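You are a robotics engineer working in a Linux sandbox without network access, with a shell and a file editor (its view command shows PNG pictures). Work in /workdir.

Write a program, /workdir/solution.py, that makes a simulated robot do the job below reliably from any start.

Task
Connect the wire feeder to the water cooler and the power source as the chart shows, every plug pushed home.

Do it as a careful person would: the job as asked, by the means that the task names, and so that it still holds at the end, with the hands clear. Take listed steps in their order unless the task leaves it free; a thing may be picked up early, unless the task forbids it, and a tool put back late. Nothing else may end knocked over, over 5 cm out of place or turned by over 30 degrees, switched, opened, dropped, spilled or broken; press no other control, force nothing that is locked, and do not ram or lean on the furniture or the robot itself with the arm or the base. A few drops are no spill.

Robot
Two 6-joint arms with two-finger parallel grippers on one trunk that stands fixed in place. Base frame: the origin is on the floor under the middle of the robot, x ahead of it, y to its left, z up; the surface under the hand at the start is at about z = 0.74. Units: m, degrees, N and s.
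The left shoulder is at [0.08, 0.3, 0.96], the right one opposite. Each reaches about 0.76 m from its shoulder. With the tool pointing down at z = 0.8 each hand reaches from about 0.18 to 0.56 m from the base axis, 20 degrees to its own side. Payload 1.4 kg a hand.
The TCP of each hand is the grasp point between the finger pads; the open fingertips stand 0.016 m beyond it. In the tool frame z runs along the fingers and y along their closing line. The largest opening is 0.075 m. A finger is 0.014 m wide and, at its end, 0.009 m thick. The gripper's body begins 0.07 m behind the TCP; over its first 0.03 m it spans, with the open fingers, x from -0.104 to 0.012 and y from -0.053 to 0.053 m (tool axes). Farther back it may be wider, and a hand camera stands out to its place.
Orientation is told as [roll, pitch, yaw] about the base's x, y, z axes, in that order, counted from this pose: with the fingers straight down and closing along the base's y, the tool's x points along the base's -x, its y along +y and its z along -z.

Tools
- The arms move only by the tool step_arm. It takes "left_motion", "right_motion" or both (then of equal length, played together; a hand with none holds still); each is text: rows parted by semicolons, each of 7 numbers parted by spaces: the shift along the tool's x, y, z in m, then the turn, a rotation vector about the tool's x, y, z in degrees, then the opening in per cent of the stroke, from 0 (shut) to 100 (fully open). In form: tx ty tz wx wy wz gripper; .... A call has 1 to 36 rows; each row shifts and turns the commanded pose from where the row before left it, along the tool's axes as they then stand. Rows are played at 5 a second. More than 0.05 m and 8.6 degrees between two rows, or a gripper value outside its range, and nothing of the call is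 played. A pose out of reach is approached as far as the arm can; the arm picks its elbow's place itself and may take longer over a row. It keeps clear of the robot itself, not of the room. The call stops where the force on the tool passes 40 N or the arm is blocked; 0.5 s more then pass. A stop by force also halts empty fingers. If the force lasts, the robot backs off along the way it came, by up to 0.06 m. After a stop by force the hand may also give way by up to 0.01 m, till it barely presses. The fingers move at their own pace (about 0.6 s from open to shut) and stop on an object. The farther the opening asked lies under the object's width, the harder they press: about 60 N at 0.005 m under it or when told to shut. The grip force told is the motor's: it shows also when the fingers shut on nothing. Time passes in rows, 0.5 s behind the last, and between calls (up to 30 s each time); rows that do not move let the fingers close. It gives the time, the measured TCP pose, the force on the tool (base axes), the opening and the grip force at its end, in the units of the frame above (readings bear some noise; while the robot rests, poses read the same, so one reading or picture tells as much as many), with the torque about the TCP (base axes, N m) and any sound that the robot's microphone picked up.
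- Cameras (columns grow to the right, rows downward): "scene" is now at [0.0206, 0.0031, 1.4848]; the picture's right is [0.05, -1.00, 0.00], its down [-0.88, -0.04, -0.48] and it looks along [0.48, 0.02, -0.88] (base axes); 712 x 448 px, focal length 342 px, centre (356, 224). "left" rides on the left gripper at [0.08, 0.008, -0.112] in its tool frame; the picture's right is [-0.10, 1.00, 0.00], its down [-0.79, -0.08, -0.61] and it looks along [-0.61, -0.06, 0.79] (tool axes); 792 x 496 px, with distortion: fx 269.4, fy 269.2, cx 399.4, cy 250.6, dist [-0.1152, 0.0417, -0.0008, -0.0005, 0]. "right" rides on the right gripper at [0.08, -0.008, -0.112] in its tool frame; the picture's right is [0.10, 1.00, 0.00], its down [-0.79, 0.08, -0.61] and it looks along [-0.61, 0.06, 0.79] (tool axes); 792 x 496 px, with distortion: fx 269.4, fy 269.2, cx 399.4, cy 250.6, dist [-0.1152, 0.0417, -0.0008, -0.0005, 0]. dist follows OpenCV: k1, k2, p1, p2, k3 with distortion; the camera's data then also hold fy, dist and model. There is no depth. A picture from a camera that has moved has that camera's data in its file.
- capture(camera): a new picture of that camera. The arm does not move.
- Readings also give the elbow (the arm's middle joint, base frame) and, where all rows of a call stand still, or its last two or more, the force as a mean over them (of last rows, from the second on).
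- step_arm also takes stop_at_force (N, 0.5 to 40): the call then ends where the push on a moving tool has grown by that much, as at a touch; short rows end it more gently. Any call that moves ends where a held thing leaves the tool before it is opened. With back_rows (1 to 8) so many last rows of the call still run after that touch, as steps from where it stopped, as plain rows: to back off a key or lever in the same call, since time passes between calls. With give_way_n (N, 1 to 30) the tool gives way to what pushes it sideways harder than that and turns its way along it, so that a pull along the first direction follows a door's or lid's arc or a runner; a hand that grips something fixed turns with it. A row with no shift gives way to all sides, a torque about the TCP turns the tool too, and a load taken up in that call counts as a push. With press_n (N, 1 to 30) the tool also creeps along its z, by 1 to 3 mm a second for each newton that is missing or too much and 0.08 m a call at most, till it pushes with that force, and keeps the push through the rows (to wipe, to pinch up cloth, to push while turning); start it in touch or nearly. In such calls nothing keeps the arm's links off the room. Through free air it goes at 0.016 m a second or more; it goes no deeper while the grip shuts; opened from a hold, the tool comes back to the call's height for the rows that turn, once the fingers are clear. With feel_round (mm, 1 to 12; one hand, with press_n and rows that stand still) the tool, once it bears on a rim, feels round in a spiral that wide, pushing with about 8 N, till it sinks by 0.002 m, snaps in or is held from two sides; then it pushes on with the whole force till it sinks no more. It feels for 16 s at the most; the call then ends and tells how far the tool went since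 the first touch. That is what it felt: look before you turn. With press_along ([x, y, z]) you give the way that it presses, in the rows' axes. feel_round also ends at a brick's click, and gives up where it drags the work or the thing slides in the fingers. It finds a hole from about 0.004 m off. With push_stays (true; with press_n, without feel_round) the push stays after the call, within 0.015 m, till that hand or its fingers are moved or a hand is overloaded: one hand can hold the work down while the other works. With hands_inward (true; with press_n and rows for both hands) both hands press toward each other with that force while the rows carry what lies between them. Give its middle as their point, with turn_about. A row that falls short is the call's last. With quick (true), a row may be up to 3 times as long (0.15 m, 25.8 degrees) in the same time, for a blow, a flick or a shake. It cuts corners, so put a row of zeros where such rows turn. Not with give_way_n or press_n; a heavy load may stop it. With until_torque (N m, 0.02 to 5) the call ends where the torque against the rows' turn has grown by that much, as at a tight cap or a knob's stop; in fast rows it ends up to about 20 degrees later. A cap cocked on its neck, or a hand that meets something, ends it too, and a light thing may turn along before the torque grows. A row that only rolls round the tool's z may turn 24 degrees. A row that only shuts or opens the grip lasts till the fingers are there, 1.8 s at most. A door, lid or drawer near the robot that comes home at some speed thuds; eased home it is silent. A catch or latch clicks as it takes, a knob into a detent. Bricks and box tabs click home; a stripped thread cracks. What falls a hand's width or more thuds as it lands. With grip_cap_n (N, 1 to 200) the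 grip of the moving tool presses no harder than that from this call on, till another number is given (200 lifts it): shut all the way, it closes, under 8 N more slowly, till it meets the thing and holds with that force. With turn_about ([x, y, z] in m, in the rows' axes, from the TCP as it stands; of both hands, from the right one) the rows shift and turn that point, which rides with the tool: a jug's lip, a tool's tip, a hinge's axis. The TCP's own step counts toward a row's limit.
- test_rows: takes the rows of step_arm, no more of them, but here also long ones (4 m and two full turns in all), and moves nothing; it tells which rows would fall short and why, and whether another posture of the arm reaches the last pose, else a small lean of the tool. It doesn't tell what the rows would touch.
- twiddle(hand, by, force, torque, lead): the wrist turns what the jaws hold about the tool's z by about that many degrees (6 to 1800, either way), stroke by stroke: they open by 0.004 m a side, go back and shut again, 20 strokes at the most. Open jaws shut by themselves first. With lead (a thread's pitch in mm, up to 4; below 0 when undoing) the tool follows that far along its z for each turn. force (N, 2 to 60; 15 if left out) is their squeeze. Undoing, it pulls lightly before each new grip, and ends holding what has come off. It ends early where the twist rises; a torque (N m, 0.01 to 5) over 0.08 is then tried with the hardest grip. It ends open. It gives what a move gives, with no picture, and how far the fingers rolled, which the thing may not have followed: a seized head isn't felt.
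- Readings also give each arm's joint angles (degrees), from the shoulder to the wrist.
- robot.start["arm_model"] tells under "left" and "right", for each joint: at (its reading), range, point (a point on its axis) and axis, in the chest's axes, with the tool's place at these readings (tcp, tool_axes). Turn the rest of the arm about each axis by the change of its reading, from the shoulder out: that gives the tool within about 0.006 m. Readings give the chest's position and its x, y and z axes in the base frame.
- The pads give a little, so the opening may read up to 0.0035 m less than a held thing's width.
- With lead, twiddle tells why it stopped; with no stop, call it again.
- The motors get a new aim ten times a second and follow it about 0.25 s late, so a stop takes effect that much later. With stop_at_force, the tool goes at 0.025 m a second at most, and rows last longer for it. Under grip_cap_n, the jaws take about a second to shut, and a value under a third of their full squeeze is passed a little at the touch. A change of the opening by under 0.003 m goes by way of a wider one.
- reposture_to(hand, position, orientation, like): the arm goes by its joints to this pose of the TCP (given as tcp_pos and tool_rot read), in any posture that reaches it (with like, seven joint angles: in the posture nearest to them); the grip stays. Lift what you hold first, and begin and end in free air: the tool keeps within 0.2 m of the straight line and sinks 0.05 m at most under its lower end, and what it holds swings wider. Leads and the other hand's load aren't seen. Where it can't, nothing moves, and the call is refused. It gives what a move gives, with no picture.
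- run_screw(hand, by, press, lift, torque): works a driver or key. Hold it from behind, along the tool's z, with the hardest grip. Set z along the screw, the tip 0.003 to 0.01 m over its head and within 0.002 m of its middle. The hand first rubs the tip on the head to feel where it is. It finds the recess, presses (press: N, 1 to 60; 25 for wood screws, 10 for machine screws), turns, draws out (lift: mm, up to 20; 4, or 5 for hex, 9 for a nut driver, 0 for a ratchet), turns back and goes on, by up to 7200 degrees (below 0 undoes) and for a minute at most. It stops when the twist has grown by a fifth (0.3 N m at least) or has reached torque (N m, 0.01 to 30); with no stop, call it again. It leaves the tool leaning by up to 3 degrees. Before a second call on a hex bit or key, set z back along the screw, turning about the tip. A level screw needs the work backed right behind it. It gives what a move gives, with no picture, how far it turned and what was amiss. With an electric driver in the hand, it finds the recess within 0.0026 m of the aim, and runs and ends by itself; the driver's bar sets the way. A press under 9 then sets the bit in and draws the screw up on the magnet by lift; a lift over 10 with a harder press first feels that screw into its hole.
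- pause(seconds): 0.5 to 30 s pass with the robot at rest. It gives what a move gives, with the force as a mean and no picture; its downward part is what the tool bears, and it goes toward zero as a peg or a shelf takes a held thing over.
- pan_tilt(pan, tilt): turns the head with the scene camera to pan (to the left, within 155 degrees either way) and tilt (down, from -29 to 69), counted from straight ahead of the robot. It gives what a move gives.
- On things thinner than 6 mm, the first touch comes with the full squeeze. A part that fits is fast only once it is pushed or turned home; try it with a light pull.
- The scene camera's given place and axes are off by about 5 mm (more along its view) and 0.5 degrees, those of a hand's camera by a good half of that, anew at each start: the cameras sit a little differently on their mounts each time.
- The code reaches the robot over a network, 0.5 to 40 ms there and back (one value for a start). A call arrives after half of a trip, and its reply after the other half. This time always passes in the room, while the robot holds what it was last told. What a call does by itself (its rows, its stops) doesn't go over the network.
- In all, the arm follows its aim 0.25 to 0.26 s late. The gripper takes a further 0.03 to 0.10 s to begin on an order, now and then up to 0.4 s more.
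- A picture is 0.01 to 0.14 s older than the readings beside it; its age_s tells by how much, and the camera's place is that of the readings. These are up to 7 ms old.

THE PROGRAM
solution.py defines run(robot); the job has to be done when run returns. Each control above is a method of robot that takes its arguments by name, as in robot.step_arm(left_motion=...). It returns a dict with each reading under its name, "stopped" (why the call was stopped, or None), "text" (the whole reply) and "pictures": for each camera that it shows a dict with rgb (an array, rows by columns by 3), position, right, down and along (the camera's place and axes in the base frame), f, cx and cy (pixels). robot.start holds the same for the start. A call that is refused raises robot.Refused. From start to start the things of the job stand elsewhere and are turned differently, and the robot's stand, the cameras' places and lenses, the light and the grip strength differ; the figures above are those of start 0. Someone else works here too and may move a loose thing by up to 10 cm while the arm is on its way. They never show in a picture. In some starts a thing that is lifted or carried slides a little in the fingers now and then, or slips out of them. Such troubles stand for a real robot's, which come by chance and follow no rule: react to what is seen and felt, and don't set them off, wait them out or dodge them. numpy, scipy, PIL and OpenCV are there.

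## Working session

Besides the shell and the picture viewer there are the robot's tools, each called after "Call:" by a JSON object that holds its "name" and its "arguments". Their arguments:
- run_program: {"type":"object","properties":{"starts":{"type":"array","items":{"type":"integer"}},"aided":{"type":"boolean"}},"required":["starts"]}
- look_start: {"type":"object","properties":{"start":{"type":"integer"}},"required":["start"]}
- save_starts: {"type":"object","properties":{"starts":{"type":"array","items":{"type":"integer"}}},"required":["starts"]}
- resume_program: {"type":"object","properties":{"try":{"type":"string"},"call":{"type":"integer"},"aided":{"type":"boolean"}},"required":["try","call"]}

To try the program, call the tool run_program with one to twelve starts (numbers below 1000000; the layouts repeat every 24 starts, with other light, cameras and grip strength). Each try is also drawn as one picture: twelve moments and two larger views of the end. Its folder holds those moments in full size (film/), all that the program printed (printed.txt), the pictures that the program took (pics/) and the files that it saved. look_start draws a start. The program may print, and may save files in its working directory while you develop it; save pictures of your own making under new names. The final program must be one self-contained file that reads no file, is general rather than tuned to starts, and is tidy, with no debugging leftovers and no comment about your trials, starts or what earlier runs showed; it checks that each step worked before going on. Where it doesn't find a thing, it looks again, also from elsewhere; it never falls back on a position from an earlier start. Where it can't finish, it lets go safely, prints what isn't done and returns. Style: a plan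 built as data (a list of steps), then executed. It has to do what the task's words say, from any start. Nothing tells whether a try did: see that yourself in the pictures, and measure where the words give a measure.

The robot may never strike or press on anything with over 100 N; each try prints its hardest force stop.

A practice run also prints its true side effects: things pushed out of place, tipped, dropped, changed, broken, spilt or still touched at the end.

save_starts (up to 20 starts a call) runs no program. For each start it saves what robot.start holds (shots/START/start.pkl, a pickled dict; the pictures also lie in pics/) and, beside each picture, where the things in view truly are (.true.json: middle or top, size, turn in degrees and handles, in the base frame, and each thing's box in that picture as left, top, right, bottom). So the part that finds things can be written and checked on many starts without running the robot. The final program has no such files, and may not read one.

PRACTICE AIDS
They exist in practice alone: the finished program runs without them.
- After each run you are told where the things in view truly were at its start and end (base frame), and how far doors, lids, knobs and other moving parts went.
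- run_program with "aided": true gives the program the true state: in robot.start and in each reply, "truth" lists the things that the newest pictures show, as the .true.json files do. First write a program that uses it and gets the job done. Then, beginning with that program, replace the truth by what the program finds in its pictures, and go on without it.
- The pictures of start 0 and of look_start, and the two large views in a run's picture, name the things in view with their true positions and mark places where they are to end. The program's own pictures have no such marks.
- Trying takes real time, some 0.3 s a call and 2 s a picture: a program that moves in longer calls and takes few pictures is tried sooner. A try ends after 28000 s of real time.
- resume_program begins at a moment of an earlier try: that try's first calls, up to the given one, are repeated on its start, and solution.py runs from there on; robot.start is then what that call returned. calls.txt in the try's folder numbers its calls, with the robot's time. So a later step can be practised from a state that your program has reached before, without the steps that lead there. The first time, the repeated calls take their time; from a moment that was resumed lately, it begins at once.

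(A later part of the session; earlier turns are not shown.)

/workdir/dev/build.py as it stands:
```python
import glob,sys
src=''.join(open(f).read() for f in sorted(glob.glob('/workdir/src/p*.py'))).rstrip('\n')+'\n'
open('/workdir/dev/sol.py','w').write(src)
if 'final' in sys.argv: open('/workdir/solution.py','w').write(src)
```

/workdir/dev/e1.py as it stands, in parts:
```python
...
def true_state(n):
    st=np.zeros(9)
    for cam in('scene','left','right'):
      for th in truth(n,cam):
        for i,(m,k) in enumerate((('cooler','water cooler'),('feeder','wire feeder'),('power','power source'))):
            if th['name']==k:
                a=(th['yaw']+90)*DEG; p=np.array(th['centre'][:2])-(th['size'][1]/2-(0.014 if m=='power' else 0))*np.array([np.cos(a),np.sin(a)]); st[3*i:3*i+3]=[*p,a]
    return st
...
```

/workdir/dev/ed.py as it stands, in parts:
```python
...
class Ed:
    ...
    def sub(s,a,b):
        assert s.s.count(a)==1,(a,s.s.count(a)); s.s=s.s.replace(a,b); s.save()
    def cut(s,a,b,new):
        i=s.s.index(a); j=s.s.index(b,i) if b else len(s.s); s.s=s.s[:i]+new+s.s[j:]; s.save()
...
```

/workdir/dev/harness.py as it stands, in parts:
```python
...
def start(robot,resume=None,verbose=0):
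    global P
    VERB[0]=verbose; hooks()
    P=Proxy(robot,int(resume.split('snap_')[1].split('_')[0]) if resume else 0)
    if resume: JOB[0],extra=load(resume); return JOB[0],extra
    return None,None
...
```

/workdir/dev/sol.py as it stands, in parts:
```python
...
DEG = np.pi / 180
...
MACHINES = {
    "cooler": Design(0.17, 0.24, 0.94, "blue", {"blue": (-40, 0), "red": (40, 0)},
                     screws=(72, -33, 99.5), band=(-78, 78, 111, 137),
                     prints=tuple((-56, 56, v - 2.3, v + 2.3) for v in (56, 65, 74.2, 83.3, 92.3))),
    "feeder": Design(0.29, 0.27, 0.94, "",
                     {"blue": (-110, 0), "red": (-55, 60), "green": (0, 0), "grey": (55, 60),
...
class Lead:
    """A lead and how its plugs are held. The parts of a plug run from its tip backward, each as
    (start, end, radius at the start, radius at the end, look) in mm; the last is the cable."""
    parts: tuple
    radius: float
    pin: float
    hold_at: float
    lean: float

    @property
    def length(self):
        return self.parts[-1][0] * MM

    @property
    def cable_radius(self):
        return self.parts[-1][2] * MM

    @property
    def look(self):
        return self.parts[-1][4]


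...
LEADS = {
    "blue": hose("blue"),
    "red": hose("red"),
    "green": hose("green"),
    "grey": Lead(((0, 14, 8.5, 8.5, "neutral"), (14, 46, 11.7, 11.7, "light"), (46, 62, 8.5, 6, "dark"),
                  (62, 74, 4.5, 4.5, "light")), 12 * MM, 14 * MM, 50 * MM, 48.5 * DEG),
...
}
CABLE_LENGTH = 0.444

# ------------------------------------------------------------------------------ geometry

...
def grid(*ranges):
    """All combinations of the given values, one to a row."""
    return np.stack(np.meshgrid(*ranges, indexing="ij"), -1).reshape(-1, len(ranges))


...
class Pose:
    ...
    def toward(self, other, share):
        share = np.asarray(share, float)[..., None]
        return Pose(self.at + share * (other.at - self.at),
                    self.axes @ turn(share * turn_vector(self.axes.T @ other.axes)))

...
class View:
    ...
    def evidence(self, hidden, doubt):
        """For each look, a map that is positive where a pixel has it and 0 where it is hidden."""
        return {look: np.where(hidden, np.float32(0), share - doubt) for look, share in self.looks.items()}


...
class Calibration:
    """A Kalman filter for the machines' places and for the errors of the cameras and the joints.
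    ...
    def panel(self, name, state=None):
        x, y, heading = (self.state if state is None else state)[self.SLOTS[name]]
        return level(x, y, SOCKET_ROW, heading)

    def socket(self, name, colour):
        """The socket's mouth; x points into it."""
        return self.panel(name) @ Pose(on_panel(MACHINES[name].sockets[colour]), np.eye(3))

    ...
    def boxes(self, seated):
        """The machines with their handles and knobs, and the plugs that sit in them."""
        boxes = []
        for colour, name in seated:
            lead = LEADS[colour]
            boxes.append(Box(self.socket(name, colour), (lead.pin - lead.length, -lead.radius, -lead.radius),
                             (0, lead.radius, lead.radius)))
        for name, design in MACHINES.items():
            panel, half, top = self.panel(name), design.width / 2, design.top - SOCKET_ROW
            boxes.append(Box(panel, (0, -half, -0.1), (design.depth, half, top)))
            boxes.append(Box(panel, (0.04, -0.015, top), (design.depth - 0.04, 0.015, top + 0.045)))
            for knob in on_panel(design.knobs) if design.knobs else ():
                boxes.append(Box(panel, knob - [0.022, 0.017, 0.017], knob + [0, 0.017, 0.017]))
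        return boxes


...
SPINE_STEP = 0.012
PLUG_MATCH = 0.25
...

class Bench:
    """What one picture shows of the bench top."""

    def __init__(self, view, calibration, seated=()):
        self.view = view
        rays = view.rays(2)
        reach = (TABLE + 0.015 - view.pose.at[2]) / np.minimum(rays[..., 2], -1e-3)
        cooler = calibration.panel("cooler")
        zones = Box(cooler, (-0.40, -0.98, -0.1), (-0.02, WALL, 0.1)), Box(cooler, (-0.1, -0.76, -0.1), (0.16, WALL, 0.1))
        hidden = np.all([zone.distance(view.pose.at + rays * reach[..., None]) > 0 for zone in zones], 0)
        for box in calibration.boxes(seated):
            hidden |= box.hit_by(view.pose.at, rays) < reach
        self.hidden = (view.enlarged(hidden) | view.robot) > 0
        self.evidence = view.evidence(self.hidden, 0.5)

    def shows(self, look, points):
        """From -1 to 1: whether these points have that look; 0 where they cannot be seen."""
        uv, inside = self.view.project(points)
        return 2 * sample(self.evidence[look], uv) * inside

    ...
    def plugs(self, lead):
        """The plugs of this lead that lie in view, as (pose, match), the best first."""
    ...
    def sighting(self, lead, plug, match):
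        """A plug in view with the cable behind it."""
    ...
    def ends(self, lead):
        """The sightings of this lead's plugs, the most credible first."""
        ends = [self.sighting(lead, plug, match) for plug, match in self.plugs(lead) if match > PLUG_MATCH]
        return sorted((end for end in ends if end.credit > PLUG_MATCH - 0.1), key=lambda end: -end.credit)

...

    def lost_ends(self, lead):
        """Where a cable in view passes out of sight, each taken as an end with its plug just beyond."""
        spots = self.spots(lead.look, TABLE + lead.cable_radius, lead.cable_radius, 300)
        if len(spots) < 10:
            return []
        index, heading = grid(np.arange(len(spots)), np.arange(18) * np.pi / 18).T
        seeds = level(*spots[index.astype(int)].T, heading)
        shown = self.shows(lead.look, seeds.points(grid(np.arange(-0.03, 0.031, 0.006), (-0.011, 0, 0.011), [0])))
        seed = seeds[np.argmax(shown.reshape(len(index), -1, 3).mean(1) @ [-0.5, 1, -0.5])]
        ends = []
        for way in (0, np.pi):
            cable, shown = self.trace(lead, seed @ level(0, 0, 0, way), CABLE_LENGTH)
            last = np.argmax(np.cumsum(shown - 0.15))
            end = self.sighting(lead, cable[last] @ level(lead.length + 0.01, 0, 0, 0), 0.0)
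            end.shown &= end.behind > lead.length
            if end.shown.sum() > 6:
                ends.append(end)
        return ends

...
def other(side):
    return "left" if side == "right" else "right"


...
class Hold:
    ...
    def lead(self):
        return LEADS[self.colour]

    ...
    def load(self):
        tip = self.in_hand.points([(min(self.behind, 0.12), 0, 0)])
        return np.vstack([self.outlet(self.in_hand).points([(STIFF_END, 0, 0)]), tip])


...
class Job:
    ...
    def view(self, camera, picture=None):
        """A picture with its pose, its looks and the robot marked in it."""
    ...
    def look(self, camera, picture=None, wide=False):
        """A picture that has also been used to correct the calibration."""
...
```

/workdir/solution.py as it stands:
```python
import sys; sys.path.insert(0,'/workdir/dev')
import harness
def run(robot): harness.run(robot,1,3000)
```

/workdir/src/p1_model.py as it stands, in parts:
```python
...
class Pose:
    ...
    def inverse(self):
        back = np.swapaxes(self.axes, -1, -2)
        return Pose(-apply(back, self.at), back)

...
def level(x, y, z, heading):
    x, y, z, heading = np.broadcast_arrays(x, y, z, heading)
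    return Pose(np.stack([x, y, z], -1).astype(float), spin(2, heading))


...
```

```bash
cd /workdir; cat dev/edge.py | head -30; python3 - <<'E'
import sys; sys.path.insert(0,'/workdir/dev')
from e1 import *
for n in range(24):
    st=true_state(n); P={k:level(*st[Calibration.SLOTS[k]][:2],0,st[Calibration.SLOTS[k]][2]) for k in MACHINES}
    F=P['feeder'].inverse(); c=F@P['cooler']; p=F@P['power']
    print(n,'feeder %.2f %.2f %.0f'%(*P['feeder'].at[:2],P['feeder'].heading/DEG),'| cooler out %.3f y %.3f %.0f | power out %.3f y %.3f %.0f'%(-c.at[0],c.at[1],c.heading/DEG,-p.at[0],p.at[1],p.heading/DEG))
E
```

```text
import sys,pickle; sys.path.insert(0,'/workdir/dev')
from sol import *
for n in range(24):
    class R: pass
    r=R(); r.start=pickle.load(open(f'/workdir/shots/{n}/start.pkl','rb')); job=Job(r); C=job.calibration; v=job.look('scene',r.start['pictures']['scene'])
    F=C.panel('cooler'); out=[]; xs=np.arange(0.2,0.42,0.002)
    for y in (0.2,0,-0.2,-0.4,-0.6):
        p=F.points(grid(-xs,y+np.arange(-0.02,0.021,0.01),[0])); p[:,2]=TABLE; uv,_=v.project(p)
        w=sample(v.looks['wood'],uv).reshape(len(xs),-1).mean(1); rb=sample(v.robot.astype(np.float32),uv).reshape(len(xs),-1).mean(1)
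        k=np.argmax(np.cumsum(w-0.4)); out.append(f"{xs[k]*100:.1f}{'r' if rb[min(k+2,len(xs)-1)]>0.3 else ' '}")
    f=F.inverse()@C.panel('feeder'); p=F.inverse()@C.panel('power')
    print(n,*out,'| feeder',np.round(f.at[:2]*100,1),round(f.heading/DEG),'power',np.round(p.at[:2]*100,1),round(p.heading/DEG),'| cooler',np.round(F.at[:2],2),round(F.heading/DEG))
0 feeder 0.00 0.00 0 | cooler out -0.440 y 0.300 0 | power out -0.000 y 0.000 0
1 feeder 0.00 0.00 0 | cooler out -0.490 y 0.250 0 | power out -0.000 y 0.000 0
2 feeder 0.00 0.00 0 | cooler out -0.482 y 0.131 1 | power out -0.000 y 0.000 0
3 feeder 0.00 0.00 0 | cooler out -0.490 y 0.250 0 | power out -0.000 y 0.000 0
4 feeder 0.00 0.00 0 | cooler out -0.540 y 0.200 0 | power out -0.000 y 0.000 0
5 feeder 0.00 0.00 0 | cooler out -0.487 y 0.190 -1 | power out -0.000 y 0.000 0
6 feeder 0.00 0.00 0 | cooler out -0.474 y 0.339 1 | power out -0.000 y 0.000 0
7 feeder 0.00 0.00 0 | cooler out -0.559 y 0.298 -3 | power out -0.000 y 0.000 0
8 feeder 0.00 0.00 0 | cooler out -0.538 y 0.282 4 | power out -0.000 y 0.000 0
9 feeder 0.00 0.00 0 | cooler out -0.490 y 0.250 0 | power out -0.000 y 0.000 0
10 feeder 0.00 0.00 0 | cooler out -0.540 y 0.200 0 | power out -0.000 y 0.000 0
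11 feeder 0.00 0.00 0 | cooler out -0.540 y 0.200 0 | power out -0.000 y 0.000 0
12 feeder 0.44 0.35 45 | cooler out -0.008 y 0.248 1 | power out 0.559 y 0.067 -45
13 feeder 0.00 0.00 0 | cooler out -0.526 y 0.279 2 | power out -0.000 y 0.000 0
14 feeder 0.00 0.00 0 | cooler out -0.448 y 0.288 0 | power out -0.000 y 0.000 0
15 feeder 0.00 0.00 0 | cooler out -0.000 y 0.000 0 | power out -0.525 y -0.346 3
16 feeder 0.00 0.00 0 | cooler out -0.544 y 0.189 0 | power out -0.000 y 0.000 0
17 feeder 0.00 0.00 0 | cooler out -0.000 y 0.000 0 | power out -0.532 y -0.296 -15
18 feeder 0.00 0.00 0 | cooler out -0.490 y 0.200 0 | power out -0.000 y 0.000 0
19 feeder 0.00 0.00 0 | cooler out -0.000 y 0.000 0 | power out -0.513 y -0.192 -1
20 feeder 0.00 0.00 0 | cooler out -0.487 y 0.182 2 | power out -0.000 y 0.000 0
21 feeder 0.00 0.00 0 | cooler out -0.524 y 0.187 0 | power out -0.000 y 0.000 0
22 feeder 0.00 0.00 0 | cooler out -0.434 y 0.296 -1 | power out -0.000 y 0.000 0
23 feeder 0.00 0.00 0 | cooler out -0.540 y 0.150 0 | power out -0.000 y 0.000 0
```

```bash
cd /workdir; python3 dev/edge.py
```

```text
0 24.4r 24.8  25.0r 24.8r 24.6r | feeder [  6.3 -25.2] 2 power [  2.1 -53. ] -15 | cooler [0.44 0.3 ] -1
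1 30.2r 30.2r 30.0r 30.0r 30.0r | feeder [  1.9 -26.4] 1 power [  0.4 -54.3] 1 | cooler [0.49 0.24] -1
2 29.2r 29.6r 30.2r 30.6r 31.0r | feeder [ -0.6 -24.7] -2 power [ -0.5 -54. ] -11 | cooler [0.48 0.13] 1
3 30.2r 30.2r 30.0  30.2r 30.2r | feeder [ -2.2 -26.2] 2 power [  3.  -52.6] -19 | cooler [0.49 0.26] 0
4 31.0  34.4  34.4  34.2  33.2  | feeder [  0.  -27.4] 1 power [ -0.2 -55.2] -11 | cooler [0.55 0.21] 0
5 30.0r 29.8r 29.4r 29.2r 29.0r | feeder [  0.8 -25.4] 1 power [  1.9 -51.7] -16 | cooler [0.48 0.19] -1
6 27.6r 28.6r 28.4r 28.4r 28.6r | feeder [  5.5 -26. ] 3 power [  1.1 -52.1] -5 | cooler [0.47 0.34] 0
7 27.0r 35.6  35.8r 34.6r 33.0r | feeder [ -0.2 -26. ] 1 power [  0.2 -54.3] 6 | cooler [0.56 0.3 ] -4
8 28.8  34.4  35.8  37.2  35.6  | feeder [ -3.3 -24.8] -3 power [ -0.5 -53.3] -10 | cooler [0.55 0.27] 3
9 30.0r 29.8  29.8r 29.8r 29.6r | feeder [  0.1 -26.2] 3 power [  1.6 -53.8] -13 | cooler [0.49 0.24] -1
10 30.8  35.2  35.2  35.2r 32.4  | feeder [ -1.8 -26.9] 0 power [  1.4 -54.8] -3 | cooler [0.54 0.2 ] 0
11 30.8  34.8r 34.8r 34.8r 32.2r | feeder [  0.3 -26.5] 3 power [ -0.3 -53. ] -3 | cooler [0.54 0.2 ] 0
12 23.2r 20.0r 33.0r 41.8  36.0  | feeder [ -1. -25.] -1 power [ -0.1 -52.9] -9 | cooler [0.28 0.53] 46
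13 28.0r 33.4r 34.2r 35.0r 33.8  | feeder [  0.4 -24.9] -6 power [ -4.5 -52.5] -7 | cooler [0.52 0.28] 2
14 25.8r 26.0r 26.0r 26.2r 26.2r | feeder [  0.1 -26. ] 1 power [  0.4 -54. ] 3 | cooler [0.45 0.29] 0
15 33.2  36.8r 36.2r 35.6r 32.6  | feeder [ -1.5 -26.1] 1 power [ -1.6 -53.9] 5 | cooler [0.55 0.19] -2
16 31.4  35.6  35.4  35.2  32.4  | feeder [ -1.  -25.7] 2 power [  0.6 -52.2] -1 | cooler [0.55 0.19] 0
17 28.4r 29.6r 30.6r 31.8r 33.0r | feeder [ -0.9 -24.6] -6 power [  1.9 -52.6] -19 | cooler [0.48 0.23] 3
18 30.2  30.2  30.0  30.0  30.0  | feeder [  0.1 -26.6] 0 power [ -0.9 -55.6] -6 | cooler [0.49 0.2 ] 0
19 24.2r 29.4r 29.4r 29.4r 29.4r | feeder [  3.5 -25.2] 1 power [  3.  -53.2] -1 | cooler [0.48 0.34] 0
20 29.4r 29.8r 30.2r 30.8r 31.4r | feeder [ -0.2 -24.6] -1 power [ -0.4 -51.5] -14 | cooler [0.48 0.18] 2
21 29.0  33.2  33.2  33.2  29.2  | feeder [  1.3 -24.8] -1 power [  3.  -52.3] 2 | cooler [0.52 0.19] 0
22 23.6r 24.8r 24.2r 23.4r 22.6r | feeder [  4.7 -25. ] -3 power [  3.4 -53.8] -2 | cooler [0.43 0.29] -2
23 30.6  35.4r 35.4r 35.2r 31.0r | feeder [  1.  -25.1] -4 power [  9.2 -60.2] -12 | cooler [0.54 0.15] 0
```

```bash
cd /workdir; cat dev/ed.py; python3 - <<'E'
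import sys; sys.path.insert(0,'dev')
from ed import Ed
e=Ed('p1')
e.sub('''CABLE_LENGTH = 0.444
''','''CABLE_LENGTH = 0.444
STIFF_END = 0.04  # so much of a cable goes straight on from where it is held
''')
e=Ed('p3')
e.sub('''    def socket(self, name, colour):''','''    @property
    def front(self):
        """The frame of the bench: in front of the feeder's middle, in line with the cooler's panel."""
        feeder, cooler = self.panel("feeder"), self.panel("cooler")
        middle = feeder.toward(cooler, 0.5)
        return middle @ level((middle.inverse() @ cooler).at[0], (middle.inverse() @ feeder).at[1], 0, 0)

    def socket(self, name, colour):''')
e.sub('''and the plugs that sit in them."""''','''and the plugs that sit in them with the start of their cables."""''')
e.sub('''(lead.pin - lead.length, -lead.radius, -lead.radius),''','''(lead.pin - lead.length - STIFF_END, -lead.radius, -lead.radius),''')
e=Ed('p4')
e.cut('''    @property
    def course(self):''','''class Bench:''','''
''')
e.sub('''        self.evidence = view.evidence(self.hidden, 0.5)
''','''        self.evidence = view.evidence(self.hidden, 0.5)
        self.found = {}
''')
e.cut('''        ends = [self.sighting(lead, plug, match) for plug, match in self.plugs(lead) if match > PLUG_MATCH]''','''    def lost_ends(''','''        if lead.look not in self.found:
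            ends = [self.sighting(lead, plug, match) for plug, match in self.plugs(lead) if match > PLUG_MATCH]
            self.found[lead.look] = sorted((end for end in ends if end.credit > PLUG_MATCH - 0.1), key=lambda end: -end.credit)
        return list(self.found[lead.look])

    def covers(self, lead, end, behind):
        """Whether another lead lies across the cable, farther from the plug's tip than this."""
        traced = np.arange(len(end.shown)) < np.argmax(np.cumsum(end.shown - 0.4))
        stretch = end.spine[traced & (end.behind > max(behind, lead.length + 0.01))]
        points = stretch.points(grid(np.arange(0, SPINE_STEP, 0.003), (0, -0.003, 0.003), [0])).reshape(-1, 3, 3)
        others = np.max([self.shows(other.look, points[:, 0]) for other in LEADS.values() if other is not lead], 0)
        return ((others > 0) & (self.shows(lead.look, points).max(1) < 0)).any()

''')
E
python3 dev/build.py; cat > dev/cov.py <<'E'
import sys,pickle; sys.path.insert(0,'/workdir/dev')
from sol import *
for n in map(int,sys.argv[1:]):
    class R: pass
    r=R(); r.start=pickle.load(open(f'/workdir/shots/{n}/start.pkl','rb')); job=Job(r); v=job.look('scene',r.start['pictures']['scene']); b=Bench(v,job.calibration)
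    print(n,' '.join(c+':'+''.join('X' if b.covers(l,e,0) else '.' for e in b.ends(l)[:2]) for c,l in LEADS.items()),flush=True)
E
ls shots | tr '\n' ' '; (python3 dev/cov.py $(seq 0 11) > dev/a.txt &  python3 dev/cov.py $(seq 12 23) > dev/b.txt; wait); cat dev/a.txt dev/b.txt
```

```text
import glob
class Ed:
    def __init__(s,p): s.p=p if '/' in p else glob.glob(f'/workdir/src/{p}_*.py')[0]; s.s=open(s.p).read()
    def sub(s,a,b):
        assert s.s.count(a)==1,(a,s.s.count(a)); s.s=s.s.replace(a,b); s.save()
    def cut(s,a,b,new):
        i=s.s.index(a); j=s.s.index(b,i) if b else len(s.s); s.s=s.s[:i]+new+s.s[j:]; s.save()
    def save(s): open(s.p,'w').write(s.s)
0 1 10 11 12 13 14 15 16 17 18 19 2 20 21 22 23 3 4 5 6 7 8 9 0 blue:.. red:. green:.. grey:.. black:
1 blue:. red:.. green:.. grey:.X black:..
2 blue:.. red:.. green:XX grey:X black:..
3 blue:XX red:XX green:. grey:XX black:..
4 blue:.. red:.. green:X. grey:X. black:..
5 blue:.. red:.. green:XX grey:. black:..
6 blue:X red:.X green:X grey:XX black:..
7 blue:.. red:.. green:.. grey:.. black:..
8 blue:. red:.X green:.. grey:XX black:..
9 blue:. red:.. green:X grey:.. black:..
10 blue:.. red:.. green:XX grey:XX black:XX
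11 blue:. red:.. green:XX grey:.. black:..
12 blue:.. red:. green:XX grey:XX black:.
13 blue: red:.. green:. grey:.. black:..
14 blue:. red:.. green:. grey:.. black:..
15 blue:.. red:XX green:.. grey:.. black:..
16 blue:.. red:.. green:. grey:.X black:..
17 blue:. red:.. green:.. grey:.. black:..
18 blue:. red:.. green:. grey:.. black:..Traceback (most recent call last):
  File "/workdir/dev/cov.py", line 6, in <module>
    print(n,' '.join(c+':'+''.join('X' if b.covers(l,e,0) else '.' for e in b.ends(l)[:2]) for c,l in LEADS.items()),flush=True)
            ~~~~~~~~^^^^^^^^^^^^^^^^^^^^^^^^^^^^^^^^^^^^^^^^^^^^^^^^^^^^^^^^^^^^^^^^^^^^^^^^^^^^^^^^^^^^^^^^^^^^^^^^
  File "/workdir/dev/cov.py", line 6, in <genexpr>
    print(n,' '.join(c+':'+''.join('X' if b.covers(l,e,0) else '.' for e in b.ends(l)[:2]) for c,l in LEADS.items()),flush=True)
                           ~~~~~~~^^^^^^^^^^^^^^^^^^^^^^^^^^^^^^^^^^^^^^^^^^^^^^^^^^^^^^^^
  File "/workdir/dev/cov.py", line 6, in <genexpr>
    print(n,' '.join(c+':'+''.join('X' if b.covers(l,e,0) else '.' for e in b.ends(l)[:2]) for c,l in LEADS.items()),flush=True)
                                          ~~~~~~~~^^^^^^^
  File "/workdir/dev/sol.py", line 935, in covers
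    others = np.max([self.shows(other.look, points[:, 0]) for other in LEADS.values() if other is not lead], 0)
                     ~~~~~~~~~~^^^^^^^^^^^^^^^^^^^^^^^^^^
  File "/workdir/dev/sol.py", line 840, in shows
    return 2 * sample(self.evidence[look], uv) * inside
               ~~~~~~^^^^^^^^^^^^^^^^^^^^^^^^^
  File "/workdir/dev/sol.py", line 324, in sample
    out = cv2.remap(image, rows, None, cv2.INTER_LINEAR, borderMode=cv2.BORDER_REPLICATE)
cv2.error: OpenCV(4.12.0) /io/opencv/modules/imgproc/src/imgwarp.cpp:1703: error: (-215:Assertion failed) !_map1.empty() in function 'remap'
```

```bash
cd /workdir; cat > dev/cov.py <<'E'
import sys,pickle; sys.path.insert(0,'/workdir/dev')
from sol import *
def det(self,lead,end):
    traced = np.arange(len(end.shown)) < np.argmax(np.cumsum(end.shown - 0.4))
    k=traced & (end.behind > lead.length + 0.01)
    if not k.any(): return '-'
    stretch = end.spine[k]
    points = stretch.points(grid(np.arange(0, SPINE_STEP, 0.003), (0, -0.003, 0.003), [0])).reshape(-1, 3, 3)
    own=self.shows(lead.look, points).max(1); out=''
    for c,o in LEADS.items():
        if o is not lead:
            s=self.shows(o.look,points[:,0]); h=(s>0)&(own<0)
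            if h.any(): out+=f'{c[:3]}{h.sum()}@{np.repeat(end.behind[k],4)[h].mean()*100:.0f}({s[h].max():.1f},{own[h].min():.1f})'
    return out or '.'
for n in map(int,sys.argv[1:]):
    class R: pass
    r=R(); r.start=pickle.load(open(f'/workdir/shots/{n}/start.pkl','rb')); job=Job(r); v=job.look('scene',r.start['pictures']['scene']); b=Bench(v,job.calibration)
    print(n,' '.join(c+':'+'|'.join(det(b,l,e) for e in b.ends(l)[:2]) for c,l in LEADS.items()),flush=True)
E
(python3 dev/cov.py 1 2 3 4 5 6 8 9 > dev/a.txt &  python3 dev/cov.py 10 11 15 16 19 20 21 22 23 > dev/b.txt; wait); cat dev/a.txt dev/b.txt
```

```text
1 blue:. red:.|. green:.|. grey:.|. black:.|.
2 blue:.|. red:.|. green:gre2@33(0.2,-1.0)bla2@33(0.9,-1.0)|gre1@24(0.1,-0.8)bla8@14(1.0,-1.0) grey:bla9@31(0.8,-0.8)|bla8@27(0.8,-0.8) black:.|.
3 blue:gre12@13(1.0,-1.0)|gre12@43(1.0,-1.0) red:blu3@43(1.0,-1.0)gre3@40(0.9,-1.0)|blu2@13(0.8,-1.0)gre3@16(1.0,-1.0) green:. grey:red5@28(1.0,-1.0)bla2@24(0.3,-0.3)|red5@29(1.0,-1.0)bla2@33(0.3,-0.3) black:.|.
4 blue:.|. red:.|. green:blu13@11(1.0,-1.0)|. grey:bla1@7(0.4,-0.2)|. black:.|.
5 blue:.|. red:.|. green:blu8@16(1.0,-1.0)|blu9@41(1.0,-1.0)bla2@7(0.4,-0.3) grey:. black:.|.
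6 blue:gre2@16(0.9,-1.0) red:.|gre3@8(1.0,-1.0) green:gre4@9(0.9,-1.0) grey:bla2@43(0.5,-0.3)|bla2@24(0.5,-0.3) black:.|.
8 blue:. red:.|gre8@17(1.0,-1.0)gre2@16(0.1,-1.0)bla5@17(0.5,-1.0) green:.|. grey:gre4@21(1.0,-1.0)bla5@26(0.2,-0.2)|gre5@37(1.0,-1.0)bla3@33(0.3,-0.3) black:.|.
9 blue:. red:.|. green:bla1@43(0.6,-0.4) grey:.|. black:.|.
10 blue:.|. red:.|. green:blu10@32(1.0,-1.0)|blu10@22(1.0,-1.0) grey:red5@32(1.0,-1.0)|red5@25(1.0,-1.0) black:red10@32(1.0,-1.0)|red8@29(1.0,-1.0)
11 blue:. red:.|. green:red4@37(1.0,-1.0)|red5@19(1.0,-1.0) grey:.|. black:.|.
15 blue:.|. red:blu6@44(1.0,-1.0)|blu6@12(1.0,-1.0) green:.|. grey:.|. black:.|.
16 blue:.|. red:.|. green:. grey:.|red10@8(1.0,-1.0) black:.|.
19 blue:.|- red:.|. green:.|. grey:.|. black:.|.
20 blue:. red:.|. green:bla1@46(0.9,-0.1)|. grey:.|. black:.|.
21 blue:gre9@39(1.0,-1.0)|gre10@17(1.0,-1.0) red:.|. green:. grey:.|. black:.|.
22 blue:bla5@8(1.0,-1.0) red:gre3@32(1.0,-1.0)gre4@24(1.0,-1.0)bla3@19(1.0,-1.0)|gre4@24(1.0,-1.0)gre3@32(1.0,-1.0)bla4@37(1.0,-1.0) green:bla5@9(1.0,-1.0)|red28@22(1.0,-1.0)bla4@47(1.0,-1.0) grey:bla7@8(1.0,-1.0) black:.
23 blue:.|. red:.|. green:.|. grey:.|. black:.|.
```

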